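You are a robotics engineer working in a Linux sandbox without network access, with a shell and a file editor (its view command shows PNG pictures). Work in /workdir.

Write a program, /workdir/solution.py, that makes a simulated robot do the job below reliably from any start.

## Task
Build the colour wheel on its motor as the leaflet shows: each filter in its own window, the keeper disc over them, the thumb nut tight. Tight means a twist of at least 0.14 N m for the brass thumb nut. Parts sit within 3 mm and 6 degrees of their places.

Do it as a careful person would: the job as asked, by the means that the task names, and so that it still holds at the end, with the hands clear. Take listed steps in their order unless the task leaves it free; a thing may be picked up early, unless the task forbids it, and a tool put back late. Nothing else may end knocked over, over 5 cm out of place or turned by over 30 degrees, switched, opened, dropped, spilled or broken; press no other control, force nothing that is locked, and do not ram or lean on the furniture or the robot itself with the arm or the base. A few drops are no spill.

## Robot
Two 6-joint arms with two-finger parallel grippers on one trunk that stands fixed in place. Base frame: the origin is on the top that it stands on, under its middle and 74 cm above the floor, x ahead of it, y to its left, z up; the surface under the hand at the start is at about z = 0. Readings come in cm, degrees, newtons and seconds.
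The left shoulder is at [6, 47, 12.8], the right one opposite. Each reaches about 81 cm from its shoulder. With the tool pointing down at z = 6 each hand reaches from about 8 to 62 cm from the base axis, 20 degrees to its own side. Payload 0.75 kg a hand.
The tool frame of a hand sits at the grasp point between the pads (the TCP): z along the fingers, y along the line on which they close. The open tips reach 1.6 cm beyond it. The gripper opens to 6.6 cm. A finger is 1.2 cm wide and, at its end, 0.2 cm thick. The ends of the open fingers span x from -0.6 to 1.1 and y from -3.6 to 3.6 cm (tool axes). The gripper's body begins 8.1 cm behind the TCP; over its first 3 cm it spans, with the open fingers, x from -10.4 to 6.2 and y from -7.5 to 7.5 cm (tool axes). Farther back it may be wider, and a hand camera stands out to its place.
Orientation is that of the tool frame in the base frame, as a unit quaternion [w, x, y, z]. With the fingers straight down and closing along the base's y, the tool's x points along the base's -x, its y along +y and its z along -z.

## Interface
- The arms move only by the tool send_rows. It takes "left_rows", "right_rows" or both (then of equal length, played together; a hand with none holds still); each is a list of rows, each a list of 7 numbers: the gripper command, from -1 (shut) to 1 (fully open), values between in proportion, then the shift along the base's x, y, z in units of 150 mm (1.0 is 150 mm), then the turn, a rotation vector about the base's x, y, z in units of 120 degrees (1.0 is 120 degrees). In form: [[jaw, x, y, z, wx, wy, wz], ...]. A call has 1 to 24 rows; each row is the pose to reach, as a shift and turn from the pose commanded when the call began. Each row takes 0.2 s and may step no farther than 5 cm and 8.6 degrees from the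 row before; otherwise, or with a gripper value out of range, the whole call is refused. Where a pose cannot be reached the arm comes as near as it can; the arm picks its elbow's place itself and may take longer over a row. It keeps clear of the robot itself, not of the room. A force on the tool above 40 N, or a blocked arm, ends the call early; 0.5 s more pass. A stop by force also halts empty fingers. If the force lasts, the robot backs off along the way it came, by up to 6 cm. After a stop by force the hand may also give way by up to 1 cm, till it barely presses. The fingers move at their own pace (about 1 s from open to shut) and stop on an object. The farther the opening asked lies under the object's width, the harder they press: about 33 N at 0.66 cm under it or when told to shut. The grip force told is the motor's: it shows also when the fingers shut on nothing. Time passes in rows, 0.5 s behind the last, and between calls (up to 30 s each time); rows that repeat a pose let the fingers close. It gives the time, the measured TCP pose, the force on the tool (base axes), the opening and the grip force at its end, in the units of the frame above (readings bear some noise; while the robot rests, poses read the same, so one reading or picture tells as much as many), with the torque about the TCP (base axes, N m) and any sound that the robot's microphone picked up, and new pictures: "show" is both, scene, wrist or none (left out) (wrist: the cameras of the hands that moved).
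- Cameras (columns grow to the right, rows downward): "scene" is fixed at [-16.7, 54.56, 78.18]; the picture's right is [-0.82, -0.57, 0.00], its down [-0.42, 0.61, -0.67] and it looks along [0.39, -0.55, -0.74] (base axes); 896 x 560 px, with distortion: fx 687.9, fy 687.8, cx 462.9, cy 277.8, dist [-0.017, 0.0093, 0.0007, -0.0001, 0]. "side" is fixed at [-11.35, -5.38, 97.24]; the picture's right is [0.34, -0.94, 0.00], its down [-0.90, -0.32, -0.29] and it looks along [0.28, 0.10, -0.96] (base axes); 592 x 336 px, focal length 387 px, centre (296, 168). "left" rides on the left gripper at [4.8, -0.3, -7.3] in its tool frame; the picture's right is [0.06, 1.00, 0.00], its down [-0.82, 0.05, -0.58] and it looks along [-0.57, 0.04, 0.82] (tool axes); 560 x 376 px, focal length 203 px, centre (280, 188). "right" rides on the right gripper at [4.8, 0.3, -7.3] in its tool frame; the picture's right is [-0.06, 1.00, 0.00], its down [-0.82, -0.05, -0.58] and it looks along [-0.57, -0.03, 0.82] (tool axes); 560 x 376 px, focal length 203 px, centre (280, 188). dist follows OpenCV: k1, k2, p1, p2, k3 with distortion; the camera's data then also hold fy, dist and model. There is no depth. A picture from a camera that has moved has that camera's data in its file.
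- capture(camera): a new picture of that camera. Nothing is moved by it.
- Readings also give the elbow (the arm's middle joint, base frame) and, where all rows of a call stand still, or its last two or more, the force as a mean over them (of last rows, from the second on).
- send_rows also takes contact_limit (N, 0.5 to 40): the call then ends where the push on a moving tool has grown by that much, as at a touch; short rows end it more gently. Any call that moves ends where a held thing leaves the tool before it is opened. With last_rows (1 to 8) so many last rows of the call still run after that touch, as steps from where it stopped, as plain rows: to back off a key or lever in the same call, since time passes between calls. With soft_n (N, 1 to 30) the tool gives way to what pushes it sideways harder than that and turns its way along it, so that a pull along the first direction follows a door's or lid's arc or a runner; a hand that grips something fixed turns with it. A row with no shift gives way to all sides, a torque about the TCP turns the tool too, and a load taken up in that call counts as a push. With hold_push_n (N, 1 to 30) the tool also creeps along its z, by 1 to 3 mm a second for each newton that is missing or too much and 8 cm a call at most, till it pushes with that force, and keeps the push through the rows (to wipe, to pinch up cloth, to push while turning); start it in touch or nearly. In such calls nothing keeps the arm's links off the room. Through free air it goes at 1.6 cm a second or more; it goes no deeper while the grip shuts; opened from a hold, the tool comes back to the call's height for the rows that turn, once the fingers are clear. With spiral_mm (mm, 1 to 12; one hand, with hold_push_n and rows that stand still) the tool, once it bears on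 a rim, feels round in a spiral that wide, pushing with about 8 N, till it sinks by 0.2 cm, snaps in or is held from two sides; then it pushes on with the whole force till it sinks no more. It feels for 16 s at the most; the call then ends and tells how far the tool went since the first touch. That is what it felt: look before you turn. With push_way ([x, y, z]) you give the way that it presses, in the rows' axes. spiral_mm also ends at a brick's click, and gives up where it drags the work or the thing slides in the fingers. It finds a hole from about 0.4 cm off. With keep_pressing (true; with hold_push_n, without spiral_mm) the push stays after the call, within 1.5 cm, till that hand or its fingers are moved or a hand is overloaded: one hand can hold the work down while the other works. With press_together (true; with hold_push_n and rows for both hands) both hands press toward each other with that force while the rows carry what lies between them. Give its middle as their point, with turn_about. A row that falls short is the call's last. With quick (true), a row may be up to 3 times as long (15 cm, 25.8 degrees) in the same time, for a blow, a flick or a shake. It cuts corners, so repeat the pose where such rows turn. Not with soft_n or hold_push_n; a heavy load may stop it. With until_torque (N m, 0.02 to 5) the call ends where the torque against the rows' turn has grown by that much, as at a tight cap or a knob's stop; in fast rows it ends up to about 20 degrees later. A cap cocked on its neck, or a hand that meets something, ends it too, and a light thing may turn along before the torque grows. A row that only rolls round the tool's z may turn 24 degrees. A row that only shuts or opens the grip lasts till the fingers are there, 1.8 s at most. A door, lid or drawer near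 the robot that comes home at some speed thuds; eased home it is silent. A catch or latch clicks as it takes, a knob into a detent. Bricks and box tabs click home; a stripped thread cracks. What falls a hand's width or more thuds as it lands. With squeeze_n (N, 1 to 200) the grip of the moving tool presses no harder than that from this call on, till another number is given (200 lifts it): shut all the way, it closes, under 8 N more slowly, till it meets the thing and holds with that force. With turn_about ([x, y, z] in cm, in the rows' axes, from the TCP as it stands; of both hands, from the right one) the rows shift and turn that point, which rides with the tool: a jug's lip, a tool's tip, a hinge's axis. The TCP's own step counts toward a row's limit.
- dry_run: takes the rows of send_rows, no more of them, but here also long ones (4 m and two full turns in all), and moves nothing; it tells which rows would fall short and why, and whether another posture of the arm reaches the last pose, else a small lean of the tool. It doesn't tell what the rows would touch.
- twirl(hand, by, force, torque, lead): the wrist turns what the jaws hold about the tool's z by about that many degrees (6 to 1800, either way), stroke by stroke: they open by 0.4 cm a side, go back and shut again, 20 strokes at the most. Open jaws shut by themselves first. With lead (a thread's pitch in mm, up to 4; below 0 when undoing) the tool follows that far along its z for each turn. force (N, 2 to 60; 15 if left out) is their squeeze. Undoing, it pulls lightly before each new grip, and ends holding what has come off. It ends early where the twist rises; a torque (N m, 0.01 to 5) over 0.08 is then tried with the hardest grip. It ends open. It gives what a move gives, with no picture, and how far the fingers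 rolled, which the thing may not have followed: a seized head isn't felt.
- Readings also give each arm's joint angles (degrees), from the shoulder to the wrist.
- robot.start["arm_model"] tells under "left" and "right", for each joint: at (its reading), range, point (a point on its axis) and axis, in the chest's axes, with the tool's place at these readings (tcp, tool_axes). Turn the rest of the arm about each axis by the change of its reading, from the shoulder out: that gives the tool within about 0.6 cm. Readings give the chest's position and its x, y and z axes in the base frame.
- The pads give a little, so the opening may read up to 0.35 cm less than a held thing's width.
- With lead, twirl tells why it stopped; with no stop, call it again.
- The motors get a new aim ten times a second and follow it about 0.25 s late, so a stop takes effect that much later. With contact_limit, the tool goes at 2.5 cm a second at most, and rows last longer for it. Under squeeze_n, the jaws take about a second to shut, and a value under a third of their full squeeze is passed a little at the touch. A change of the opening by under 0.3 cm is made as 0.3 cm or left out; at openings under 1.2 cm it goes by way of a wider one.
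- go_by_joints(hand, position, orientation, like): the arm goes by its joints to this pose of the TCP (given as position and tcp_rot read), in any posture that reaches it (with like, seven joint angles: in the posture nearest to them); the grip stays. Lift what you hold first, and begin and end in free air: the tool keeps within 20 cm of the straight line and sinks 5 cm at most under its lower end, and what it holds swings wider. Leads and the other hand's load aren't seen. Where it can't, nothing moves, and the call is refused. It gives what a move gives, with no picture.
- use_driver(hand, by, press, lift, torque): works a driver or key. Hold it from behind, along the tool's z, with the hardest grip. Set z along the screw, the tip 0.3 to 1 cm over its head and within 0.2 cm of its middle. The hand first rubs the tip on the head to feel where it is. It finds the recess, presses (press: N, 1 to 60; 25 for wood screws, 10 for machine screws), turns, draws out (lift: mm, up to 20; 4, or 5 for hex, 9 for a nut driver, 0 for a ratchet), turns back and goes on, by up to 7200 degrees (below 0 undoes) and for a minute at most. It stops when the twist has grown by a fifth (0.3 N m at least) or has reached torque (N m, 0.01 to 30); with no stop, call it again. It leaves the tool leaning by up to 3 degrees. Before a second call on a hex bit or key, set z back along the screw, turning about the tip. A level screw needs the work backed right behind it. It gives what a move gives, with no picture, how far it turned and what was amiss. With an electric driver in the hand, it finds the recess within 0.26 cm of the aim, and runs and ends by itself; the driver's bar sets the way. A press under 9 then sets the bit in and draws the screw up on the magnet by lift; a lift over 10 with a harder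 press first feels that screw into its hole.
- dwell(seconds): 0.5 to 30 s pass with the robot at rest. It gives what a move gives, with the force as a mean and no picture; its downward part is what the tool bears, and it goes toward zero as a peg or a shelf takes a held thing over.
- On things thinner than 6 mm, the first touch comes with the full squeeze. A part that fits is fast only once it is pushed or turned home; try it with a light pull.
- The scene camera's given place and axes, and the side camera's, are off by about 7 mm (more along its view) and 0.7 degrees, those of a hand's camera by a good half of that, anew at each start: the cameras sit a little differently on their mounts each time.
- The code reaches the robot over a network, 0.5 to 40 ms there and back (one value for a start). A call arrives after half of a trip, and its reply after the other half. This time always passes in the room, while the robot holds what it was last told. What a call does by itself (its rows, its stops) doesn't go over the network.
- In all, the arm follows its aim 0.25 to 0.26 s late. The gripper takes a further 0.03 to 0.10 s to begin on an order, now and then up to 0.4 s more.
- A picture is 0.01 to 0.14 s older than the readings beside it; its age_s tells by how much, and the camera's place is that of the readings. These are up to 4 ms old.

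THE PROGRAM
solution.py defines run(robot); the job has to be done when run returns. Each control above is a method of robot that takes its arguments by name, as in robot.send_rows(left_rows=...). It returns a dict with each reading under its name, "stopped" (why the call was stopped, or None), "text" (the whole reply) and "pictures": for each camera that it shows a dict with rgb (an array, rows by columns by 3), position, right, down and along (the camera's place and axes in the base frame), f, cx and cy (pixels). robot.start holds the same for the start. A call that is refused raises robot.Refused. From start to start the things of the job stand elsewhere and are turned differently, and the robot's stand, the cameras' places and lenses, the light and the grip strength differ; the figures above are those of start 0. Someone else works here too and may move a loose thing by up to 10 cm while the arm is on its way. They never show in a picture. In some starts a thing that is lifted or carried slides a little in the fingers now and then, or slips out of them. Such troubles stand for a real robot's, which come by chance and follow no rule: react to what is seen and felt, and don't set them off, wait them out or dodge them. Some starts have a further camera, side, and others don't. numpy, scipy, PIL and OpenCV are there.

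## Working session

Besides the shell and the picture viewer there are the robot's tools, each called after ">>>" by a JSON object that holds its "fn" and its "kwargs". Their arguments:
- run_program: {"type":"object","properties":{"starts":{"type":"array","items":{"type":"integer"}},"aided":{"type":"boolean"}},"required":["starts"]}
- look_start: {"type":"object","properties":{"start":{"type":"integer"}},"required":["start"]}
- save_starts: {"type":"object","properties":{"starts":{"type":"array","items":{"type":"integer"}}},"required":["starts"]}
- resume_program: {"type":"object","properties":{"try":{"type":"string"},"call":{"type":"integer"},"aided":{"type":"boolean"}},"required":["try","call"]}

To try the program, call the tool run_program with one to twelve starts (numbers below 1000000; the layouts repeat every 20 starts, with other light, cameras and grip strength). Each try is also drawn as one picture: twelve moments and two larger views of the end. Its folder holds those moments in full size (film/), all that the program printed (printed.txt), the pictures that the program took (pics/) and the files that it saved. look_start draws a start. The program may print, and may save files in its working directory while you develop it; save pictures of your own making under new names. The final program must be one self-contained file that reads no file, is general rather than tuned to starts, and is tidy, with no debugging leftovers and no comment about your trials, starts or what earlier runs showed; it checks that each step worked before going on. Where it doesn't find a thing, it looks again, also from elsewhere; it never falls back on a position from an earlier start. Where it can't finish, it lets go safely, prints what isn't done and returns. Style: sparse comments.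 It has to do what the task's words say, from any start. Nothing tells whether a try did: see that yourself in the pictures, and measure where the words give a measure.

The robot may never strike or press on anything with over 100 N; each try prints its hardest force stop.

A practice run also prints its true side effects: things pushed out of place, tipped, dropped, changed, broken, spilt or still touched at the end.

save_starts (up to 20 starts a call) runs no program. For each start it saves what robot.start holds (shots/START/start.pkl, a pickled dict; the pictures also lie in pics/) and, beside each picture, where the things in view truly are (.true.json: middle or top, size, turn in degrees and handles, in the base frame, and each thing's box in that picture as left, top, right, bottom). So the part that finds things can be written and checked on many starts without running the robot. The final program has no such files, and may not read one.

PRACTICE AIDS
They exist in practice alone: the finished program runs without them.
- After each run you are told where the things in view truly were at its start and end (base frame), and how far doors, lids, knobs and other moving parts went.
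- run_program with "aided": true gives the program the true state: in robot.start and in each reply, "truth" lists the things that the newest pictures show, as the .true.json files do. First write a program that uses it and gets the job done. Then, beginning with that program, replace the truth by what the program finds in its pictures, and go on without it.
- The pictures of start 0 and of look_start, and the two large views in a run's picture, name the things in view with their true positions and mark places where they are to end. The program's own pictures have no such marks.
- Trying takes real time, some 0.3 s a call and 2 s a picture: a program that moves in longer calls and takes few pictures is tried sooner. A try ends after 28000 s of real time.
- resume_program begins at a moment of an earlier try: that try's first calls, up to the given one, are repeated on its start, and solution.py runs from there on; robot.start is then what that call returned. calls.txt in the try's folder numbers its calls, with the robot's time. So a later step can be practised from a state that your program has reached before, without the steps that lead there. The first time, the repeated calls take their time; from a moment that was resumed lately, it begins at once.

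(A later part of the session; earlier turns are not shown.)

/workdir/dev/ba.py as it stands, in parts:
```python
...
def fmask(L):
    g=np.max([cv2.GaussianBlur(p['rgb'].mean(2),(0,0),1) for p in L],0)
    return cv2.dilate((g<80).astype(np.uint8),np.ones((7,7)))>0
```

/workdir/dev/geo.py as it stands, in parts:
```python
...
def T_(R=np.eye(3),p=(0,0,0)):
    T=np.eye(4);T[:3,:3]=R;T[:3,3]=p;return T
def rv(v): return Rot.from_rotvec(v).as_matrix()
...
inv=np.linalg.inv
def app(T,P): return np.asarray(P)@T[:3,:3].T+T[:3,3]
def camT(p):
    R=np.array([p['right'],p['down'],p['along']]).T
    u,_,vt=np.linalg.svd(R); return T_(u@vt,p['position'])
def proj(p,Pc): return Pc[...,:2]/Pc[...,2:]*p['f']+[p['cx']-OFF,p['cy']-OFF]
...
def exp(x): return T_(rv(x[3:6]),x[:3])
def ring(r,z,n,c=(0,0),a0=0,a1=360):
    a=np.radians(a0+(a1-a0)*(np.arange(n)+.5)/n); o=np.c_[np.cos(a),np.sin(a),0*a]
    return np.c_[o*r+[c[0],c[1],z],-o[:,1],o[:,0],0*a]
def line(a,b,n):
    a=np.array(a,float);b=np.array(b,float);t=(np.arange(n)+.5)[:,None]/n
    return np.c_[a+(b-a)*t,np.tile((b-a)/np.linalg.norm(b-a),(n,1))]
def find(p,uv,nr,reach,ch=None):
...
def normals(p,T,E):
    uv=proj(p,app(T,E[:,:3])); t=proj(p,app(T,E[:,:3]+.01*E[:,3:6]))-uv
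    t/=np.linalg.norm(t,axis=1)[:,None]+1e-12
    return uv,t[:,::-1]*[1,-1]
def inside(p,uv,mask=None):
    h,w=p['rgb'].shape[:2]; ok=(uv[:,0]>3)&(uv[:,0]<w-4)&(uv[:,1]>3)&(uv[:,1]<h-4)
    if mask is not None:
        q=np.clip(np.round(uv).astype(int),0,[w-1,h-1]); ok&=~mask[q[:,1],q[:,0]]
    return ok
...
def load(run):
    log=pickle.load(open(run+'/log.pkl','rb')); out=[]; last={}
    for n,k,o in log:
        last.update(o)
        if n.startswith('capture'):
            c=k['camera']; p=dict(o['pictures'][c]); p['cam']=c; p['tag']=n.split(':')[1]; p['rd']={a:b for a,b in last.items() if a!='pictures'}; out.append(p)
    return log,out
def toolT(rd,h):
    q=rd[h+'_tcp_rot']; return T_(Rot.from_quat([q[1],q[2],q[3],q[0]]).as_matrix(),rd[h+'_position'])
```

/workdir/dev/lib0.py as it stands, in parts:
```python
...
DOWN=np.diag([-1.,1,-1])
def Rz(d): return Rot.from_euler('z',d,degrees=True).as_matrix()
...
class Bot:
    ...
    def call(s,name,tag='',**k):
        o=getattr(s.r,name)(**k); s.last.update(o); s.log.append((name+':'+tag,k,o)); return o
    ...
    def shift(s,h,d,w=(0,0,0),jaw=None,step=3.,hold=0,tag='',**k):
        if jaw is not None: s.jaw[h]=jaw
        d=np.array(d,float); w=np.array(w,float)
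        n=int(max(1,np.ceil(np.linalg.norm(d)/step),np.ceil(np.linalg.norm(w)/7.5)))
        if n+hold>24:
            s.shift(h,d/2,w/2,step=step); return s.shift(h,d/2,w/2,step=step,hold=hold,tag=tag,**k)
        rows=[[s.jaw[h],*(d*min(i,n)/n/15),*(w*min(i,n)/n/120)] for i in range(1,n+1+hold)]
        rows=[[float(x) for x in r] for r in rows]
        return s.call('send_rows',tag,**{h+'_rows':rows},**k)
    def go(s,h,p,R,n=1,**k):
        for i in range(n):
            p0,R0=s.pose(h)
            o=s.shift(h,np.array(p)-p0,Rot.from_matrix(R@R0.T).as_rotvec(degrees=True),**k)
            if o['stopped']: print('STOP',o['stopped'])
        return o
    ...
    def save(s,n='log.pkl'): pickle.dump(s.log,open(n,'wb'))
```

View /workdir/dev/a.png

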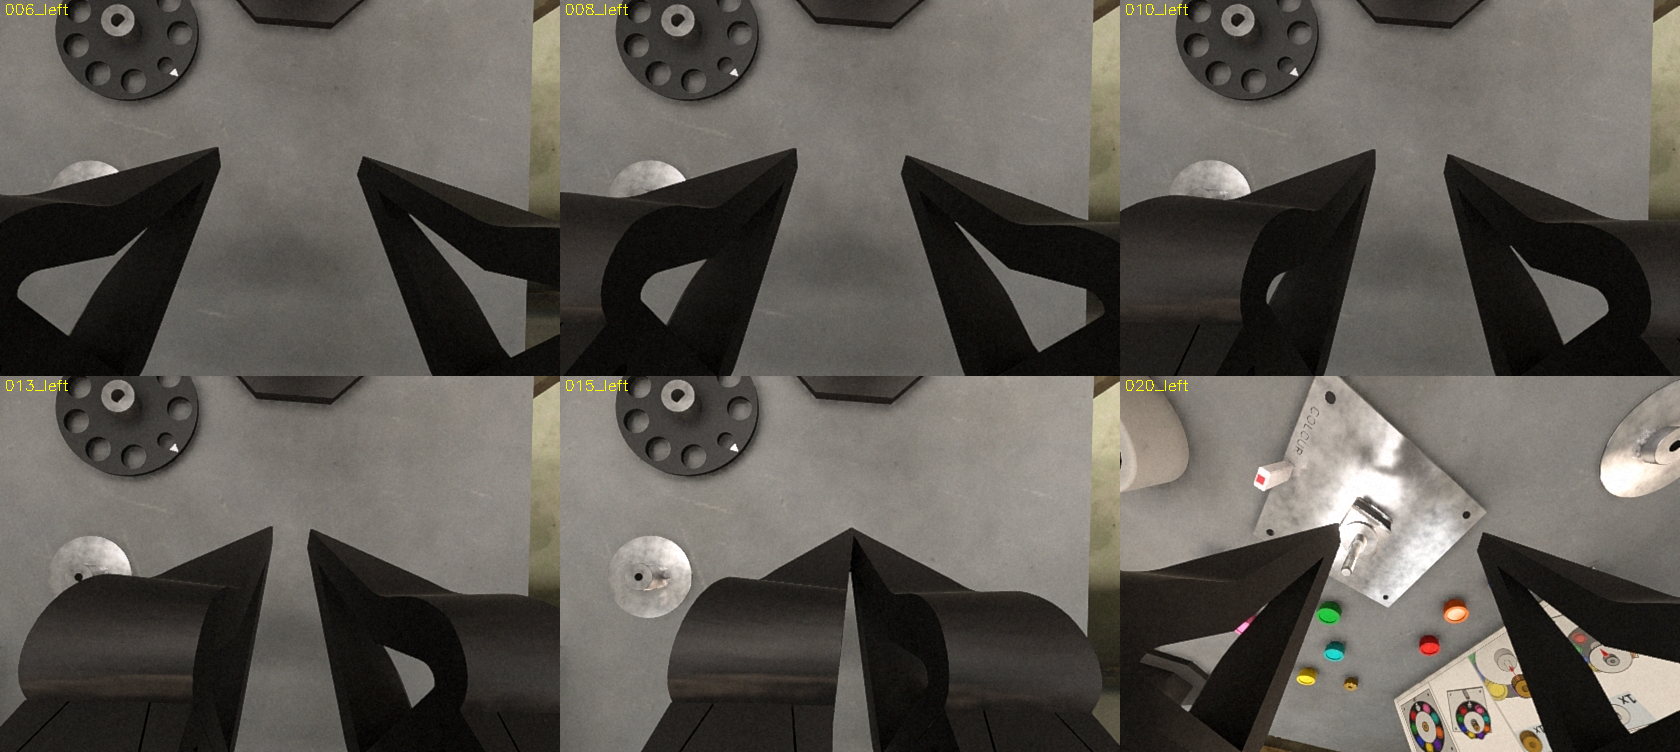

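```bash
cd /workdir; cat > dev/kin.py <<'E'
from geo import *
J6=[0,1,3,4,5,6]
class Kin:
    def __init__(s,start,h):
        m=start['arm_model'][h]; s.h=h
        A=np.array(start['chest axes'],float).T; c=np.array(start['chest position'])
        s.q0=np.radians(np.array(m['at'])[J6]); s.pt=np.array(m['point'])[J6]@A.T+c
        ax=np.array(m['axis'])[J6]@A.T; s.ax=ax/np.linalg.norm(ax,axis=1)[:,None]
        u,_,vt=np.linalg.svd(A@np.array(m['tool_axes']).T); s.T0=T_(u@vt,A@m['tcp']+c)
    def fk(s,q):
        T=np.eye(4); ax=[];pt=[]
        for a,p,d in zip(s.ax,s.pt,q-s.q0):
            ax.append(T[:3,:3]@a); pt.append(app(T,p)); R=rv(a*d); T=T@T_(R,p-R@p)
        T=T@s.T0; ax=np.array(ax);pt=np.array(pt)
        return T,np.vstack([np.cross(ax,T[:3,3]-pt).T,ax.T]),pt
    def ik(s,T,q):
        for i in range(20):
            F,J,_=s.fk(q); e=diff(T,F); q=q+np.linalg.solve(J.T@J+1e-6*np.eye(6),J.T@e)
            if np.abs(e).max()<1e-6: break
        return q
    def read(s,rd):
        q=np.radians(np.array(rd[s.h+'_joint angles'])[J6]); F,J,_=s.fk(q); e=diff(toolT(rd,s.h),F)
        W=np.array([1/.007]*3+[1/.0006]*3); A=np.vstack([J*W[:,None],np.eye(6)/.0005])
        return q+np.linalg.lstsq(A,np.r_[e*W,np.zeros(6)],rcond=None)[0],e
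def diff(A,B): return np.r_[A[:3,3]-B[:3,3],Rot.from_matrix(A[:3,:3]@B[:3,:3].T).as_rotvec()]
E
cat > dev/t5.py <<'E'
import sys; sys.path.insert(0,'dev')
from kin import *
np.set_printoptions(precision=2,suppress=True,linewidth=170)
log,P=load(sys.argv[1]); h=sys.argv[2]
st=log[0][2]; K=Kin(st,h)
C=toolT(st,h); qp=None; es=[]; c=0
for n,k,o in log[1:]:
    if h+'_rows' in k:
        r=np.array(k[h+'_rows'][-1]); C=T_(rv(np.radians(r[4:]*120))@C[:3,:3],C[:3,3]+r[1:4]*15)
        q,e=K.read(o); qc=K.ik(C,q); es.append(e)
        tau=K.fk(q)[1].T@np.r_[np.array(o[h+'_contact_force'])/100,o[h+'_ft_torque']]
        c+=1
        if qp is not None and (c<22 or 26<c<66): print(n[10:15].ljust(5),'dqc',np.degrees(qc-qcp),'dq',np.degrees(q-qp),'lag',np.degrees(qc-q),'tau',tau)
        qp,qcp=q,qc
es=np.array(es); print(es.mean(0)*[1,1,1,57,57,57],es.std(0)*[1,1,1,57,57,57])
E
python3 dev/t5.py runs/004_start0 left
```

```text
      dqc [-28.91  46.82 -23.26  -0.46  11.67 -29.33] dq [-28.97  46.1  -21.71  -0.03  11.42 -29.32] lag [ 0.42  0.91  0.02 -0.82 -0.97  0.17] tau [-0.03  0.12  2.05  0.09  0.92 -0.02]
      dqc [ 0.  0. -0. -0.  0.  0.] dq [-0.    0.16 -0.24  0.    0.05  0.  ] lag [ 0.42  0.74  0.26 -0.82 -1.02  0.17] tau [0.18 0.08 2.05 0.28 0.87 0.03]
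      dqc [ 0. -0.  0. -0. -0.  0.] dq [-0.05  0.03 -0.09  0.02  0.07 -0.09] lag [ 0.47  0.71  0.34 -0.84 -1.09  0.26] tau [0.22 0.13 2.08 0.12 0.88 0.04]
      dqc [ 0. -0.  0.  0. -0. -0.] dq [-0.   -0.01 -0.02  0.   -0.04 -0.  ] lag [ 0.47  0.72  0.36 -0.84 -1.05  0.26] tau [ 0.17 -0.08  1.27  0.09  0.85 -0.02]
      dqc [ 0.  0. -0. -0.  0.  0.] dq [-0.    0.05 -0.03  0.    0.01 -0.  ] lag [ 0.47  0.68  0.39 -0.84 -1.06  0.26] tau [ 0.04 -0.39  0.89 -0.03  0.83  0.02]
      dqc [ 0. -0.  0.  0. -0. -0.] dq [ 0.   -0.06  0.03  0.   -0.01  0.  ] lag [ 0.47  0.74  0.36 -0.84 -1.05  0.26] tau [ 0.29 -0.05  1.22  0.15  0.77  0.02]
      dqc [ 0. -0.  0. -0. -0.  0.] dq [ 0.    0.03 -0.07 -0.    0.07  0.  ] lag [ 0.47  0.7   0.42 -0.84 -1.12  0.26] tau [-0.04 -0.35  0.31 -0.08  0.32  0.01]
      dqc [ 29.57 -46.25  24.25  -0.45 -12.64  29.99] dq [ 29.24 -45.46  22.86  -0.52 -12.29  29.45] lag [ 0.8  -0.09  1.81 -0.77 -1.47  0.8 ] tau [ 0.12 -0.06 -1.86  0.19 -0.73 -0.02]
      dqc [ 36.81  45.02 -29.56   0.1  -16.1  -20.22] dq [ 37.34  43.77 -26.89   0.13 -16.99 -19.49] lag [ 0.28  1.16 -0.85 -0.79 -0.58  0.08] tau [0.06 0.81 3.23 0.16 2.05 0.05]
      dqc [  1.21  14.28 -19.48   5.66  16.24  16.91] dq [  1.12  14.26 -19.09   5.1   15.28  16.79] lag [ 0.37  1.18 -1.24 -0.23  0.38  0.2 ] tau [ 0.5   0.83  3.    0.01  1.81 -0.01]
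      dqc [ -0.65  -6.77   7.33  -5.35 -11.7  -62.55] dq [ -0.89  -4.08   4.43  -4.33  -9.1  -62.97] lag [ 0.61 -1.51  1.65 -1.25 -2.22  0.62] tau [ 0.2  -0.1  -3.46  0.01 -2.48 -0.02]
      dqc [ 6.82  0.87 -2.26 -0.97  3.49 63.82] dq [ 7.06 -0.46  0.09 -1.51  1.41 64.09] lag [ 0.37 -0.18 -0.7  -0.7  -0.14  0.35] tau [-0.4   1.53  1.5  -0.08  0.19 -0.  ]
      dqc [ -8.06   1.4   -8.53   1.99   4.11 -64.53] dq [ -8.31   1.32  -9.98   2.52   5.83 -64.85] lag [ 0.62 -0.09  0.75 -1.24 -1.85  0.66] tau [ 0.02  0.62  2.54 -0.07  1.72  0.05]
      dqc [ 8.61 -4.47  8.67 -5.2   3.5  13.8 ] dq [ 8.47 -3.45  8.28 -5.36  2.87 13.45] lag [ 0.76 -1.11  1.14 -1.07 -1.22  1.  ] tau [ 0.19 -0.44 -3.38  0.08 -2.54  0.  ]
      dqc [-6.46  1.15 -0.1   2.93 -8.08 33.47] dq [-5.98 -0.15  0.38  2.69 -8.4  33.76] lag [ 0.28  0.19  0.65 -0.83 -0.91  0.71] tau [-0.04 -0.85 -1.28 -0.13 -0.4  -0.02]
      dqc [  2.74  -0.08   6.34   0.95  -6.45 -73.44] dq [  2.49   0.2    5.25   1.16  -4.83 -73.16] lag [ 0.53 -0.09  1.74 -1.04 -2.53  0.43] tau [-0.25 -1.53 -1.22  0.01  0.02  0.05]
      dqc [ 2.53  0.58 -7.01 -0.53  7.28 54.24] dq [ 2.39  0.01 -4.72 -0.36  5.15 53.72] lag [ 0.67  0.48 -0.55 -1.2  -0.4   0.95] tau [ 0.12  1.28  2.76  0.01  1.3  -0.03]
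      dqc [ -0.7   11.28 -18.94   2.14  14.83  24.61] dq [ -0.03  11.19 -19.12   1.33  14.73  25.33] lag [-0.    0.57 -0.37 -0.39 -0.3   0.23] tau [ 0.42  0.96  3.41  0.04  2.4  -0.01]
      dqc [ -6.71 -13.97  27.66  -1.04 -21.53 -39.54] dq [ -7.32 -12.6   26.8   -0.42 -20.45 -40.18] lag [ 0.61 -0.79  0.5  -1.02 -1.38  0.87] tau [ 0.45 -0.29 -3.5   0.13 -2.26 -0.  ]
      dqc [ -4.82  -2.5    0.73  11.94   4.81 107.04] dq [ -3.68  -2.79   0.9    9.83   3.89 108.52] lag [-0.54 -0.5   0.33  1.1  -0.45 -0.61] tau [-0.49  0.1  -3.12 -0.01 -2.19 -0.01]
small dqc [-0.12  0.07 -0.1  -0.    0.04 -0.12] dq [-0.17  0.06  0.01  0.05  0.02 -0.19] lag [ 0.01  0.87 -0.11 -0.64 -0.37 -0.24] tau [ 0.22 -0.61  0.16  0.21  0.4   0.04]
small dqc [-0.12  0.07 -0.1  -0.    0.04 -0.12] dq [-0.12 -0.01 -0.01 -0.01  0.   -0.11] lag [ 0.01  0.95 -0.2  -0.64 -0.34 -0.25] tau [-0.13 -0.87  0.24  0.07  0.61  0.05]
small dqc [-0.12  0.07 -0.1  -0.    0.04 -0.12] dq [-0.12  0.13  0.02 -0.04  0.03 -0.11] lag [ 0.01  0.88 -0.33 -0.6  -0.34 -0.27] tau [0.3  0.04 1.32 0.21 0.94 0.02]
small dqc [-0.12  0.07 -0.1  -0.    0.04 -0.12] dq [-0.01  0.05 -0.01 -0.   -0.   -0.  ] lag [-0.1   0.9  -0.42 -0.59 -0.3  -0.38] tau [0.28 0.04 1.93 0.25 1.4  0.08]
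small dqc [ 0.12 -0.07  0.1   0.   -0.04  0.12] dq [ 0.    0.01 -0.01  0.   -0.01  0.  ] lag [ 0.01  0.83 -0.3  -0.59 -0.33 -0.26] tau [0.29 0.15 1.59 0.18 1.11 0.01]
small dqc [ 0.12 -0.07  0.1   0.   -0.04  0.12] dq [-0.01  0.01  0.   -0.   -0.01 -0.  ] lag [ 0.14  0.75 -0.2  -0.59 -0.36 -0.14] tau [-0.08 -0.28  0.32  0.04  0.43  0.01]
small dqc [ 0.12 -0.07  0.1   0.   -0.04  0.12] dq [ 0.    0.02  0.04  0.   -0.    0.  ] lag [ 0.26  0.66 -0.14 -0.59 -0.39 -0.02] tau [-0.38 -1.18 -1.56 -0.06 -0.44  0.01]
small dqc [ 0.12 -0.07  0.1   0.   -0.04  0.12] dq [ 0.    0.01  0.   -0.   -0.01 -0.  ] lag [ 0.38  0.59 -0.04 -0.59 -0.42  0.1 ] tau [-0.06 -0.86 -1.03  0.05 -0.18 -0.03]
small dqc [ 0.12 -0.07  0.1   0.   -0.03  0.12] dq [ 0.13  0.02  0.12  0.04 -0.09  0.11] lag [ 0.37  0.5  -0.06 -0.63 -0.37  0.11] tau [-0.33 -0.62 -1.81 -0.11 -0.89 -0.03]
small dqc [ 0.12 -0.07  0.1   0.   -0.03  0.12] dq [ 0.19 -0.01  0.03 -0.07 -0.04  0.2 ] lag [ 0.3   0.44  0.01 -0.56 -0.36  0.03] tau [ 0.06 -0.81 -1.88  0.1  -0.89  0.01]
small dqc [ 0.12 -0.07  0.1   0.   -0.03  0.12] dq [ 0.01  0.01  0.01  0.   -0.01  0.  ] lag [ 0.41  0.36  0.1  -0.56 -0.39  0.14] tau [-0.64 -0.89 -1.56 -0.29 -0.65 -0.02]
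small dqc [ 0.12 -0.07  0.1   0.   -0.03  0.12] dq [ 0.12  0.01  0.03  0.01 -0.    0.11] lag [ 0.41  0.29  0.17 -0.57 -0.42  0.16] tau [-0.47 -0.54 -1.39 -0.15 -0.76 -0.03]
small dqc [-0.24  0.13 -0.2  -0.    0.07 -0.24] dq [ 0.01 -0.    0.02  0.    0.    0.  ] lag [ 0.16  0.42 -0.05 -0.58 -0.35 -0.09] tau [ 0.02 -0.41 -1.22  0.06 -0.7   0.  ]
small dqc [-0.24  0.13 -0.2  -0.    0.07 -0.24] dq [-0.12 -0.05  0.02 -0.01 -0.02 -0.11] lag [ 0.04  0.6  -0.27 -0.57 -0.27 -0.22] tau [-0.02 -0.21 -0.09  0.08  0.02  0.03]
small dqc [-0.24  0.13 -0.2  -0.    0.07 -0.24] dq [-0.39  0.02  0.03  0.03  0.02 -0.5 ] lag [ 0.19  0.71 -0.5  -0.61 -0.22  0.04] tau [-0.09 -0.    0.6  -0.15  0.48  0.  ]
small dqc [ 0.48 -0.27  0.41  0.   -0.14  0.48] dq [ 0.15  0.03 -0.01 -0.01 -0.02  0.12] lag [ 0.52  0.42 -0.09 -0.6  -0.34  0.4 ] tau [ 0.3  -0.43 -0.65  0.04 -0.18 -0.04]
small dqc [-0.04 -0.18  0.28 -0.   -0.1  -0.04] dq [ 0.01 -0.    0.06  0.06 -0.05 -0.  ] lag [ 0.48  0.24  0.12 -0.66 -0.38  0.36] tau [ 0.27 -0.89 -2.43  0.04 -1.3  -0.05]
small dqc [-0.04 -0.18  0.28 -0.   -0.1  -0.04] dq [-0.    0.01  0.35  0.03 -0.08 -0.  ] lag [ 0.44  0.05  0.05 -0.69 -0.4   0.32] tau [-0.14 -0.61 -2.78 -0.11 -1.63 -0.05]
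small dqc [-0.04 -0.18  0.28 -0.   -0.1  -0.04] dq [ 0.   -0.02  0.12  0.   -0.02  0.  ] lag [ 0.39 -0.12  0.21 -0.69 -0.48  0.28] tau [ 0.09 -0.42 -2.84 -0.05 -1.8  -0.03]
small dqc [-0.04 -0.18  0.28 -0.   -0.09 -0.04] dq [-0.01 -0.02  0.03 -0.   -0.03 -0.  ] lag [ 0.36 -0.28  0.45 -0.69 -0.54  0.24] tau [ 0.26 -0.38 -2.52  0.04 -1.57 -0.05]
small dqc [-0.04 -0.18  0.28 -0.   -0.09 -0.04] dq [ 0.02 -0.03  0.42  0.01 -0.19  0.  ] lag [ 0.3  -0.43  0.31 -0.69 -0.45  0.19] tau [ 0.05 -0.5  -2.86 -0.02 -1.75 -0.01]
small dqc [-0.04 -0.18  0.28 -0.   -0.09 -0.04] dq [ 0.01 -0.    0.38 -0.03 -0.12  0.  ] lag [ 0.25 -0.61  0.2  -0.66 -0.42  0.14] tau [ 0.09 -0.02 -3.48  0.   -2.5  -0.01]
small dqc [ 0.04  0.18 -0.28  0.    0.09  0.04] dq [-0.01 -0.04  0.05  0.03 -0.09 -0.01] lag [ 0.3  -0.39 -0.12 -0.69 -0.24  0.19] tau [ 0.31 -0.21 -3.19  0.09 -2.14 -0.01]
small dqc [ 0.04  0.18 -0.28  0.    0.09  0.04] dq [-0.   -0.01  0.01 -0.    0.01 -0.  ] lag [ 0.34 -0.2  -0.41 -0.69 -0.15  0.24] tau [ 0.09  0.32 -0.92 -0.01 -0.8   0.  ]
small dqc [ 0.04  0.18 -0.28  0.    0.09  0.04] dq [ 0.   -0.03 -0.02  0.    0.08  0.  ] lag [ 0.39  0.01 -0.67 -0.69 -0.14  0.28] tau [-0.25  1.11  1.3  -0.15  0.27 -0.  ]
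small dqc [ 0.04  0.18 -0.28  0.    0.1   0.04] dq [-0.01 -0.02 -0.28 -0.03  0.16  0.  ] lag [ 0.43  0.21 -0.67 -0.66 -0.2   0.32] tau [-0.4   1.87  2.08 -0.23  0.49  0.02]
small dqc [ 0.04  0.18 -0.28  0.    0.1   0.04] dq [ 0.    0.02 -0.29  0.07  0.1  -0.  ] lag [ 0.48  0.37 -0.66 -0.72 -0.2   0.37] tau [-0.01  1.63  2.65 -0.08  1.06 -0.  ]
small dqc [ 0.04  0.18 -0.28  0.    0.1   0.04] dq [ 0.06  0.   -0.25 -0.02  0.04  0.09] lag [ 0.45  0.56 -0.69 -0.7  -0.14  0.32] tau [ 0.11  0.83  2.41 -0.01  1.26 -0.02]
small dqc [ 0.04  0.18 -0.28  0.    0.1   0.04] dq [ 0.03 -0.01 -0.4  -0.01  0.16  0.01] lag [ 0.47  0.75 -0.58 -0.69 -0.2   0.35] tau [ 0.1   0.95  2.93 -0.05  1.61 -0.04]
small dqc [ 0.04  0.19 -0.28  0.    0.1   0.04] dq [-0.01  0.03 -0.32 -0.    0.16 -0.  ] lag [ 0.52  0.91 -0.54 -0.68 -0.26  0.4 ] tau [ 0.16  0.53  2.55 -0.02  1.53 -0.  ]
small dqc [-0.09 -0.37  0.57 -0.   -0.2  -0.08] dq [ 0.01 -0.    0.    0.    0.    0.  ] lag [ 0.43  0.55  0.02 -0.69 -0.46  0.31] tau [ 0.   -0.23 -0.78 -0.06 -0.51 -0.05]
small dqc [-0.09 -0.37  0.56 -0.   -0.19 -0.09] dq [ 0.04  0.01  0.24  0.   -0.08  0.07] lag [ 0.3   0.17  0.34 -0.69 -0.58  0.15] tau [-0.07 -0.98 -2.53 -0.1  -1.27 -0.01]
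small dqc [-0.09 -0.37  0.56 -0.   -0.19 -0.09] dq [-0.    0.    0.6  -0.   -0.23 -0.  ] lag [ 0.22 -0.19  0.29 -0.69 -0.54  0.07] tau [ 0.04 -0.68 -2.86 -0.01 -1.7   0.  ]
small dqc [ 0.17  0.73 -1.12  0.    0.38  0.17] dq [-0.01 -0.01 -0.04  0.01  0.   -0.06] lag [ 0.4   0.55 -0.79 -0.7  -0.16  0.3 ] tau [ 0.1   0.8   2.48  0.01  1.47 -0.02]
small dqc [ 0.   -0.04 -0.14  0.    0.18 -0.  ] dq [-0.    0.01 -0.25 -0.02  0.23  0.04] lag [ 0.4   0.5  -0.67 -0.68 -0.22  0.26] tau [-0.15  0.87  2.44 -0.12  1.26 -0.  ]
small dqc [ 0.   -0.04 -0.14  0.    0.18 -0.  ] dq [-0.01 -0.03 -0.32  0.05  0.17 -0.05] lag [ 0.42  0.5  -0.49 -0.72 -0.21  0.31] tau [ 0.02  1.23  2.93 -0.09  1.41 -0.05]
small dqc [ 0.   -0.04 -0.14  0.    0.18 -0.  ] dq [ 0.01  0.03 -0.13 -0.01  0.2   0.06] lag [ 0.41  0.44 -0.49 -0.71 -0.24  0.24] tau [-0.04  1.3   2.71 -0.1   1.26 -0.01]
small dqc [ 0.   -0.03 -0.14  0.    0.18 -0.  ] dq [ 0.03  0.01 -0.16 -0.05  0.2   0.02] lag [ 0.38  0.39 -0.47 -0.66 -0.26  0.22] tau [ 0.05  1.22  2.51 -0.05  1.15 -0.01]
small dqc [ 0.   -0.03 -0.14  0.    0.18 -0.  ] dq [-0.01  0.01 -0.12  0.03  0.18 -0.01] lag [ 0.39  0.34 -0.5  -0.69 -0.27  0.23] tau [-0.39  1.24  2.4  -0.25  1.06 -0.05]
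[ 0.   -0.01 -0.02  0.01 -0.    0.02] [0.03 0.02 0.03 0.06 0.06 0.05]
```

```bash
cd /workdir; cat > solution.py <<'E'
import sys,os
sys.path.insert(0,'/workdir/dev')
from lib0 import *
from kin import *
np.set_printoptions(precision=2,suppress=True,linewidth=170)
D=np.radians([.25,.7,.45,.45,.25,.25])
def run(robot):
    b=Bot(robot); rng=np.random.default_rng(1)
    home={'left':[22,38,22],'right':[22,-38,22]}
    for h in home: b.go(h,home[h],DOWN)
    alt=lambda a:a*(-1)**np.arange(len(a))
    var={'none':np.zeros(2),'f3':alt(np.linspace(3,0,16)),'f2':alt(np.linspace(2,0,10)),'f5':alt(np.linspace(5,0,12)),'s2':np.repeat(alt(np.linspace(1.8,.4,10)),2),'s1':np.repeat(alt(np.linspace(1.5,.5,5)),2)}
    for h,p in (('left',[25,2,14]),('right',[20,-22,8])):
        K=Kin(robot.start,h)
        b.go(h,p,DOWN)
        for nm,amp in var.items():
            E=[];Q=[]
            for i in range(9):
                q,_=K.read(b.last); J=K.fk(q)[1]; v=J@(D*[1,1,-1,1,1,1]); d=rng.normal(size=3)*.2; T0=toolT(b.last,h)
                rows=[[1.,*((d+a*v[:3])/15),*(np.degrees(a*v[3:])/120)] for a in list(amp)+[0]]
                try: b.call('send_rows',nm,**{h+'_rows':np.array(rows).tolist()})
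                except robot.Refused as e: print(e); break
                if i: e=diff(toolT(b.last,h),T0)-np.r_[d,0,0,0]; E.append(e*[10,10,10,57,57,57]); Q.append(np.degrees(np.linalg.solve(J,e)))
            if E: print(h,nm,'rms',np.sqrt(np.mean(np.square(E),0)),'joint',np.sqrt(np.mean(np.square(Q),0)))
        b.go(h,home[h],DOWN)
    b.save()
E
cat > dev/t6.py <<'E'
import sys; sys.path.insert(0,'dev')
from ba import *
from kin import *
run=sys.argv[1]
log,P=load(run); st=log[0][2]
m=[t for t in st['truth'] if t['name']=='motor plate'][0]['centre']; W=T_(Rz(0),[m[0],m[1],0])
def model(zp):
    x0,x1,y=-9,9,8.5
    E=[line([x0,-y,zp],[x1,-y,zp],30),line([x1,-y,zp],[x1,y,zp],30),line([x1,y,zp],[x0,y,zp],30),line([x0,y,zp],[x0,-y,zp],30)]
    E+=[ring(.365,.97,12,(a,b)) for a in (-7.5,7.5) for b in (-7,7)]
    return np.vstack(E)
E=model(.8)
def fit(p,T,mask,reaches):
    T0=T
    for reach in reaches:
        uv,nr=normals(p,T,E); d,s=find(p,uv,nr,reach); ok=inside(p,uv,mask)&(s>4)
        if reach>6: ok[120:]=False
        q=uv+nr*d[:,None]
        def res(x):
            Tn=T@exp(x); return np.r_[((proj(p,app(Tn,E[:,:3]))-q)*nr).sum(1)[ok],diff(inv(Tn),inv(T0))*[1,1,1,20,20,20]*(1 if reach>5 else .1)]
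        r=least_squares(res,np.zeros(6),loss='cauchy',f_scale=max(.4,reach/5),max_nfev=12); T=T@exp(r.x)
    return T,(np.abs(r.fun)<.5).sum(),np.median(np.abs(r.fun))
out={}
for h in ('left','right'):
    V=[p for p in P if p['cam']==h and p['tag']=='plate']; mask=fmask(V); K=Kin(st,h); O=[]; corr=np.eye(4)
    for p in V:
        C0=camT(p); T,n,e=max([fit(p,inv(c@C0)@W,mask,(25,16,10,6,4,3,2,2)) for c in (np.eye(4),corr)],key=lambda r:r[1])
        C=W@inv(T); 
        if n>80: corr=C@inv(C0)
        tool=toolT(p['rd'],h); d=diff(C@inv(C0)@tool,tool)
        print(h,n,round(e,2),d[:3],np.degrees(d[3:]),p['rd'][h+'_joint angles'])
        if n>70: O.append((K.read(p['rd'])[0],C0,C,p['rd']))
    out[h]=(K,O)
pickle.dump(out,open(run+'/cal.pkl','wb'))
E
python3 dev/t6.py runs/004_start0;python3 dev/t6.py runs/004_start7 > /dev/null
```

```text
left 137 0.13 [-0.2   0.17 -0.17] [0.82 1.59 0.91] [66.6, 10.9, 0.0, 94.2, 0.0, 75.2, 9.7]
left 126 0.12 [-0.2   0.11 -0.02] [0.74 1.5  0.83] [67.7, 25.1, 0.0, 75.1, 5.1, 90.5, 26.5]
left 127 0.14 [-0.32  0.55 -0.09] [0.86 1.07 0.88] [66.8, 21.0, 0.0, 79.5, 0.8, 81.4, -36.5]
left 132 0.12 [-0.06  0.19 -0.1 ] [0.76 1.72 0.87] [73.9, 20.6, 0.0, 79.6, -0.7, 82.8, 27.6]
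left 116 0.09 [-0.24  0.51 -0.1 ] [0.88 1.28 0.77] [65.5, 21.9, 0.0, 69.6, 1.8, 88.6, -37.2]
left 141 0.13 [-0.25  0.57 -0.05] [1.02 1.09 0.86] [74.0, 18.4, 0.0, 77.9, -3.6, 91.5, -23.8]
left 126 0.1 [-0.25  0.17 -0.1 ] [0.96 1.37 0.92] [68.0, 18.3, 0.0, 78.3, -0.9, 83.1, 10.0]
left 127 0.12 [-0.23  0.81 -0.1 ] [0.69 0.64 0.97] [70.5, 18.5, 0.0, 83.6, 0.3, 78.3, -63.2]
left 125 0.12 [-0.3   0.34 -0.08] [1.14 1.19 0.86] [72.9, 18.5, 0.0, 78.8, -0.1, 83.4, -9.5]
left 141 0.11 [-0.21  0.25 -0.02] [0.86 1.3  0.72] [72.8, 29.7, 0.0, 59.7, 1.2, 98.1, 15.8]
left 117 0.11 [-0.33  0.45 -0.11] [0.81 1.17 0.91] [65.5, 17.1, 0.0, 86.5, 0.8, 77.7, -24.3]
left 128 0.1 [ 0.25 -0.1  -0.07] [0.39 1.59 0.72] [61.9, 14.3, 0.0, 87.4, 10.7, 81.6, 84.2]
left 106 0.12 [ 0.11 -0.07 -0.09] [0.75 1.74 0.88] [67.0, 15.2, 0.0, 81.2, 1.5, 83.4, 55.2]
left 111 0.13 [ 0.14 -0.02 -0.09] [0.6  1.84 0.85] [66.3, 16.1, 0.0, 80.0, 2.5, 85.6, 52.5]
left 126 0.12 [-0.14  0.16 -0.09] [0.79 1.59 0.85] [69.9, 18.8, 0.0, 81.5, 0.6, 80.0, 19.5]
left 131 0.09 [-0.13  0.15 -0.11] [0.84 1.66 0.85] [70.0, 18.7, 0.0, 82.0, 0.6, 79.9, 19.7]
left 131 0.1 [-0.11  0.18 -0.08] [0.74 1.68 0.83] [70.0, 18.7, 0.0, 81.5, 0.6, 80.2, 19.7]
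right 98 0.09 [ 0.73 -0.75  0.22] [-1.7   0.76  0.59] [70.7, 41.4, 0.0, 42.8, -0.5, 96.6, 81.7]
right 132 0.1 [ 0.74 -0.81  0.19] [-1.47  0.63  0.88] [66.5, 45.6, 0.0, 31.7, 9.4, 100.7, 103.9]
right 96 0.15 [ 0.79 -0.98  0.07] [-1.57  0.99  0.81] [67.5, 54.1, 0.0, 15.3, 8.8, 111.4, 71.0]
right 130 0.12 [ 0.82 -0.75  0.13] [-1.64  0.71  0.84] [72.8, 38.8, 0.0, 51.8, 11.4, 88.8, 100.2]
right 131 0.13 [ 0.68 -0.54  0.23] [-2.24  1.07  0.68] [69.1, 48.8, 0.0, 29.7, 2.3, 105.0, -22.5]
right 126 0.1 [ 0.79 -0.61  0.22] [-2.    1.04  0.55] [72.5, 47.5, 0.0, 29.1, -0.7, 106.1, 32.5]
right 130 0.1 [ 0.66 -0.8   0.1 ] [-2.18  0.89  0.62] [74.0, 54.0, 0.0, 14.0, 0.1, 112.0, 8.9]
right 135 0.1 [ 0.76 -0.84  0.07] [-2.01  0.97  0.65] [74.9, 54.7, 0.0, 14.3, 1.0, 112.6, 19.4]
right 122 0.12 [ 0.93 -0.7   0.17] [-1.79  0.96  0.67] [76.9, 48.7, 0.0, 29.3, -0.3, 103.4, 67.9]
right 114 0.1 [ 0.89 -0.78  0.17] [-1.52  0.81  0.74] [73.0, 47.3, 0.0, 32.3, 4.7, 101.1, 89.7]
right 126 0.09 [ 0.67 -0.83 -0.06] [-2.34  1.1   0.7 ] [71.9, 54.8, 0.0, 15.1, 3.0, 111.2, 5.3]
right 124 0.12 [ 0.85 -0.7   0.18] [-1.81  1.12  0.55] [73.9, 35.2, 0.0, 56.6, 0.5, 90.7, 43.5]
right 115 0.1 [ 0.61 -1.11 -0.86] [-3.87  1.38  0.53] [73.0, 53.8, 0.0, 16.3, -0.1, 109.9, 50.4]
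right 120 0.1 [ 0.75 -0.84  0.1 ] [-1.9   0.87  0.58] [73.0, 53.8, 0.0, 16.0, -0.2, 110.2, 47.5]
right 124 0.1 [ 0.82 -0.69  0.18] [-1.87  1.12  0.59] [73.5, 42.5, 0.0, 43.0, 0.4, 95.5, 23.2]
right 120 0.09 [ 0.82 -0.64  0.19] [-1.91  1.12  0.58] [73.7, 42.5, 0.0, 43.5, 0.5, 95.2, 23.4]
right 125 0.1 [ 0.84 -0.65  0.2 ] [-1.93  1.1   0.59] [73.7, 42.3, 0.0, 42.6, 0.5, 95.6, 23.4]
```

>>> {"fn": "run_program", "kwargs": {"starts": [0], "aided": true}}

```text
start 0: the program ran to its end; ended at 317 s after 106 calls; force stops 0; side effects: none; picture: runs/005_start0/film.png
truly, at the start (base frame, cm): filter wheel middle [18.6, 29.0, 1.0], turned 142.0 degrees; red filter middle [39.6, -5.9, 0.9], turned -25.0 degrees; green filter middle [24.0, -9.0, 0.9], turned -131.0 degrees; blue filter middle [38.3, 8.9, 0.9], turned -57.0 degrees; yellow filter middle [28.3, -26.6, 0.9], turned -161.0 degrees; purple filter middle [10.7, -9.9, 0.9], turned 168.0 degrees; orange filter middle [37.3, 1.9, 0.9], turned -56.0 degrees; teal filter middle [28.7, -16.5, 0.9], turned 21.0 degrees; pink filter middle [15.7, -18.7, 0.9], turned 103.0 degrees; keeper disc middle [37.2, 26.3, 0.7], turned -12.0 degrees; brass thumb nut middle [36.1, -24.3, 0.8], turned 69.0 degrees; motor plate middle [21.0, 5.0, 4.7], turned -90.0 degrees; colour wheel leaflet middle [55.8, -3.8, 13.3], turned -88.0 degrees
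truly, at the end (base frame, cm): filter wheel middle [18.6, 29.0, 1.0], turned 142.0 degrees; red filter middle [39.6, -5.9, 0.9], turned -25.0 degrees; green filter middle [24.0, -9.0, 0.9], turned -131.0 degrees; blue filter middle [38.3, 8.9, 0.9], turned -57.0 degrees; yellow filter middle [28.3, -26.6, 0.9], turned -161.0 degrees; purple filter middle [10.7, -9.9, 0.9], turned 168.0 degrees; orange filter middle [37.3, 1.9, 0.9], turned -56.0 degrees; teal filter middle [28.7, -16.5, 0.9], turned 21.0 degrees; pink filter middle [15.7, -18.7, 0.9], turned 103.0 degrees; keeper disc middle [37.2, 26.3, 0.7], turned -12.0 degrees; brass thumb nut middle [36.1, -24.3, 0.8], turned 69.0 degrees; motor plate middle [21.0, 5.0, 4.7], turned -90.0 degrees
left none rms [1.05 0.55 1.79 0.17 0.09 0.07] joint [0.12 0.3  0.25 0.06 0.15 0.12]
left f3 rms [0.69 1.02 1.63 0.21 0.12 0.11] joint [0.09 0.23 0.25 0.09 0.14 0.18]
left f2 rms [0.79 0.6  1.54 0.17 0.09 0.11] joint [0.07 0.21 0.24 0.07 0.29 0.14]
row 2 steps farther than a row can; nothing moved
left s2 rms [0.62 1.07 1.73 0.17 0.13 0.24] joint [0.09 0.18 0.29 0.1  0.24 0.28]
left s1 rms [1.01 0.9  1.56 0.23 0.13 0.25] joint [0.1  0.24 0.28 0.13 0.09 0.2 ]
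right none rms [1.14 0.83 1.73 0.21 0.08 0.09] joint [0.15 0.31 0.21 0.04 0.21 0.09]
right f3 rms [0.69 0.67 0.52 0.09 0.13 0.26] joint [0.09 0.16 0.15 0.1  0.17 0.27]
right f2 rms [0.51 0.64 0.9  0.25 0.13 0.26] joint [0.08 0.18 0.12 0.17 0.11 0.37]
right f5 rms [0.56 1.49 0.55 0.16 0.09 0.18] joint [0.18 0.22 0.23 0.12 0.15 0.25]
right s2 rms [0.67 0.62 0.59 0.2  0.15 0.24] joint [0.2  0.13 0.15 0.2  0.18 0.39]
right s1 rms [1.02 0.57 0.84 0.21 0.19 0.24] joint [0.15 0.13 0.1  0.15 0.13 0.36]
```

```bash
cd /workdir; cat > dev/t7.py <<'E'
import sys; sys.path.insert(0,'dev')
from kin import *
np.set_printoptions(precision=2,suppress=True,linewidth=170)
def grav(K,q):
    T,J,pt=K.fk(q); ax=J[3:].T
    ms=[(1,(pt[1]+pt[2])/2,.8),(2,(pt[2]+pt[3])/2,.35),(3,(pt[3]+pt[4])/2,.4),(4,pt[5],.12),(5,app(T,[-1,0,-9]),.6)]
    return np.array([sum(ax[j]@np.cross(c-pt[j],[0,0,-9.81*m]) for i,c,m in ms if i>=j)/100 for j in range(6)])
for run in sys.argv[1:]:
  D=pickle.load(open(run+'/cal.pkl','rb'))
  for h,(K,O) in D.items():
    for mode in ('off','off+base','off+base+grav'):
        def pred(x,q,C0,rd):
            dq=x[:6]+(x[18:24]*grav(K,q) if 'grav' in mode else 0)
            F0=K.fk(q)[0]; F=K.fk(q+dq)[0]
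            B=T_(p=K.pt[1])@exp(x[12:18])@T_(p=-K.pt[1]) if 'base' in mode else np.eye(4)
            return B@F@inv(F0)@C0@exp(x[6:12])
        sig=np.r_[[.03]*6,[.3]*3,[.006]*3,[.3]*3,[.01]*3,[.01]*6]
        def errs(x):
            r=[]
            for q,C0,C,rd in O:
                X=inv(C0)@toolT(rd,h); r.append(diff(pred(x,q,C0,rd)@X,C@X))
            return np.array(r)
        r=least_squares(lambda x:np.r_[(errs(x)/([.04]*3+[.002]*3)).ravel(),x/sig],np.zeros(24),loss='soft_l1'); x=r.x; e=errs(x)
        print(run,h,mode,len(O),'mad',np.median(np.abs(e),0)*1.48*[10,10,10,57,57,57],'\n    off',np.degrees(x[:6]),'mount',x[6:9],np.degrees(x[9:12]),'base',x[12:15],np.degrees(x[15:18]),'grav',np.degrees(x[18:]))
E
python3 dev/t7.py runs/004_start0 runs/004_start7
```

```text
runs/004_start0 left off 17 mad [0.52 0.37 0.25 0.11 0.18 0.07] 
    off [-0.91 -0.2  -0.13  0.99  1.2  -0.12] mount [-0.49 -0.13  0.28] [0.48 0.04 0.07] base [0. 0. 0.] [0. 0. 0.] grav [0. 0. 0. 0. 0. 0.]
runs/004_start0 left off+base 17 mad [0.62 0.31 0.2  0.11 0.16 0.05] 
    off [-0.15 -0.5   0.3   0.68  0.71  0.61] mount [-0.49 -0.19  0.36] [0.47 0.05 0.04] base [0.43 0.14 0.35] [0.18 0.46 0.02] grav [0. 0. 0. 0. 0. 0.]
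runs/004_start0 left off+base+grav 17 mad [0.55 0.29 0.24 0.09 0.16 0.05] 
    off [-0.18  0.02  0.01  0.71  0.63  0.58] mount [-0.49 -0.2   0.37] [0.48 0.05 0.04] base [0.38 0.22 0.47] [0.21 0.44 0.02] grav [-0.   -0.05  0.05 -0.01  0.11  0.01]
runs/004_start0 right off 17 mad [0.41 0.7  0.45 0.12 0.1  0.04] 
    off [-0.94  0.98 -1.53  0.02  2.72 -1.44] mount [-0.07  0.28 -0.19] [0.25 0.26 0.1 ] base [0. 0. 0.] [0. 0. 0.] grav [0. 0. 0. 0. 0. 0.]
runs/004_start0 right off+base 17 mad [0.31 0.64 0.5  0.11 0.08 0.04] 
    off [-0.19  0.55 -1.56  0.2   2.69 -0.69] mount [-0.07  0.24 -0.1 ] [0.26 0.28 0.14] base [ 0.72 -0.24  0.13] [-0.51 -0.02 -0.02] grav [0. 0. 0. 0. 0. 0.]
runs/004_start0 right off+base+grav 17 mad [0.31 0.63 0.36 0.09 0.1  0.05] 
    off [-0.22  0.83  0.75  0.24  2.59 -0.72] mount [-0.06  0.23 -0.1 ] [0.26 0.28 0.14] base [ 0.72 -0.21  0.1 ] [-0.57 -0.03 -0.02] grav [ 0.   -0.06 -0.61 -0.08  0.2   0.01]
runs/004_start7 left off 17 mad [0.61 0.74 0.09 0.15 0.15 0.04] 
    off [ 0.35  0.56 -0.37 -1.4   0.51  3.23] mount [ 0.02  0.59 -0.81] [-0.24  0.38  0.1 ] base [0. 0. 0.] [0. 0. 0.] grav [0. 0. 0. 0. 0. 0.]
runs/004_start7 left off+base 17 mad [0.49 0.37 0.14 0.15 0.15 0.04] 
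    off [ 0.39  0.25  0.21 -1.29 -0.03  3.32] mount [ 0.02  0.24 -0.29] [-0.27  0.37  0.1 ] base [0.11 0.01 0.92] [ 0.32  0.02 -0.04] grav [0. 0. 0. 0. 0. 0.]
runs/004_start7 left off+base+grav 17 mad [0.56 0.42 0.08 0.14 0.15 0.04] 
    off [ 0.41 -0.05  0.83 -1.29  0.07  3.34] mount [ 0.02  0.21 -0.25] [-0.28  0.37  0.1 ] base [ 0.16 -0.05  0.86] [ 0.24 -0.   -0.04] grav [-0.    0.03 -0.15  0.32  0.33  0.01]
runs/004_start7 right off 17 mad [0.54 0.52 0.48 0.1  0.13 0.07] 
    off [ 2.02  1.04 -0.65 -5.6  -0.76  2.66] mount [ 0.29  0.07 -0.11] [0.04 0.   0.05] base [0. 0. 0.] [0. 0. 0.] grav [0. 0. 0. 0. 0. 0.]
runs/004_start7 right off+base 17 mad [0.6  0.41 0.23 0.13 0.17 0.03] 
    off [ 1.84  0.08 -0.31 -5.33 -0.44  2.62] mount [ 0.3   0.03 -0.05] [0.03 0.   0.05] base [ 0.16  0.2  -0.37] [-0.37 -0.14  0.14] grav [0. 0. 0. 0. 0. 0.]
runs/004_start7 right off+base+grav 17 mad [0.64 0.47 0.2  0.12 0.13 0.02] 
    off [ 1.85  0.8   0.21 -5.33 -0.55  2.64] mount [ 0.29  0.09 -0.15] [0.03 0.02 0.06] base [ 0.14  0.1  -0.3 ] [-0.49 -0.11  0.14] grav [-0.   -0.07 -0.2  -0.48 -0.    0.01]
```

```bash
cd /workdir
cat > solution.py <<'E'
import sys,os
sys.path.insert(0,'/workdir/dev')
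from lib0 import *
from kin import *
def run(robot):
    b=Bot(robot)
    home={'left':[22,38,22],'right':[22,-38,22]}
    for h in home: b.go(h,home[h],DOWN)
    out={}
    for h,p in (('left',[25,2,14]),('right',[25,-15,8])):
        K=Kin(robot.start,h)
        b.go(h,p,DOWN,hold=3)
        for j,st in enumerate([.05,.15,.12,.1,.06,.08]):
            c=0;L=[]
            for s in [1]*12+[-1]*24+[1]*18:
                q,_=K.read(b.last); v=K.fk(q)[1][:,j]*np.radians(st*s)
                b.shift(h,v[:3],np.degrees(v[3:])); c+=st*s
                L.append(np.r_[c,np.degrees(K.read(b.last)[0])])
            out[h,j]=np.array(L)
        b.go(h,home[h],DOWN)
    pickle.dump(out,open('steps.pkl','wb'))
E
```

```text
(no output)
```

>>> {"fn": "run_program", "kwargs": {"starts": [27], "aided": true}}

```text
start 27: the program ran to its end; ended at 482 s after 654 calls; force stops 0; side effects: none; picture: runs/006_start27/film.png
truly, at the start (base frame, cm): filter wheel middle [13.8, 28.0, 1.0], turned -63.0 degrees; red filter middle [21.3, -20.2, 0.9], turned -7.0 degrees; green filter middle [10.1, -24.7, 0.9], turned 97.0 degrees; blue filter middle [29.8, -20.2, 0.9], turned -46.0 degrees; yellow filter middle [43.4, 1.9, 0.9], turned 69.0 degrees; purple filter middle [35.0, -32.9, 0.9], turned -175.0 degrees; orange filter middle [23.2, -14.8, 0.9], turned 158.0 degrees; teal filter middle [41.4, -13.1, 0.9], turned 19.0 degrees; pink filter middle [39.1, -6.9, 0.9], turned -73.0 degrees; keeper disc middle [39.7, 24.9, 0.7], turned -141.0 degrees; brass thumb nut middle [24.2, -36.3, 0.8], turned 38.0 degrees; motor plate middle [26.0, 0.0, 4.7], turned -90.0 degrees; colour wheel leaflet middle [58.7, -4.5, 13.3], turned -92.0 degrees
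truly, at the end (base frame, cm): filter wheel middle [13.8, 28.0, 1.0], turned -63.0 degrees; red filter middle [21.3, -20.2, 0.9], turned -7.0 degrees; green filter middle [10.1, -24.7, 0.9], turned 97.0 degrees; blue filter middle [29.8, -20.2, 0.9], turned -46.0 degrees; yellow filter middle [43.4, 1.9, 0.9], turned 69.0 degrees; purple filter middle [35.0, -32.9, 0.9], turned -175.0 degrees; orange filter middle [23.2, -14.8, 0.9], turned 158.0 degrees; teal filter middle [41.4, -13.1, 0.9], turned 19.0 degrees; pink filter middle [39.1, -6.9, 0.9], turned -73.0 degrees; keeper disc middle [39.7, 24.9, 0.7], turned -141.0 degrees; brass thumb nut middle [24.2, -36.3, 0.8], turned 38.0 degrees; motor plate middle [26.0, 0.0, 4.7], turned -90.0 degrees
```

```bash
cd /workdir; cat > dev/plot.py <<'E'
import numpy as np,cv2
def plot(series,w=300,h=300,title='',lim=None):
    im=np.full((h,w,3),255,np.uint8); A=np.vstack(series); lo,hi=(A.min(0),A.max(0)) if lim is None else lim
    hi=np.maximum(hi,lo+1e-6)
    for s,c in zip(series,[(0,0,0),(0,0,255),(255,0,0),(0,160,0),(200,0,200),(0,160,200)]*3):
        u=((s-lo)/(hi-lo)*[w-30,-(h-40)]+[15,h-15]).astype(int); cv2.polylines(im,[u],False,c,1,cv2.LINE_AA)
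        for p in u: cv2.circle(im,tuple(int(x) for x in p),2,c,-1)
    cv2.putText(im,f'{title} x {lo[0]:.2f}..{hi[0]:.2f} y {lo[1]:.2f}..{hi[1]:.2f}',(2,12),0,.38,(0,0,0),1); cv2.rectangle(im,(0,0),(w-1,h-1),(150,150,150))
    return im
E
python3 - <<'E'
import sys; sys.path.insert(0,'dev')
from plot import *
import pickle
o=pickle.load(open('runs/006_start27/steps.pkl','rb'))
rows=[]
for h in ('left','right'):
    r=[]
    for j in range(6):
        L=o[h,j]; m=np.abs(L[:,0]).max()
        r.append(plot([np.c_[L[:,0],L[:,1+j]-L[:,1+j].mean()]],title=f'{h}{j+1}',lim=(np.array([-m,-m]),np.array([m,m]))))
    rows.append(np.hstack(r))
cv2.imwrite('dev/a.png',np.vstack(rows))
E
```

```text
(no output)
```

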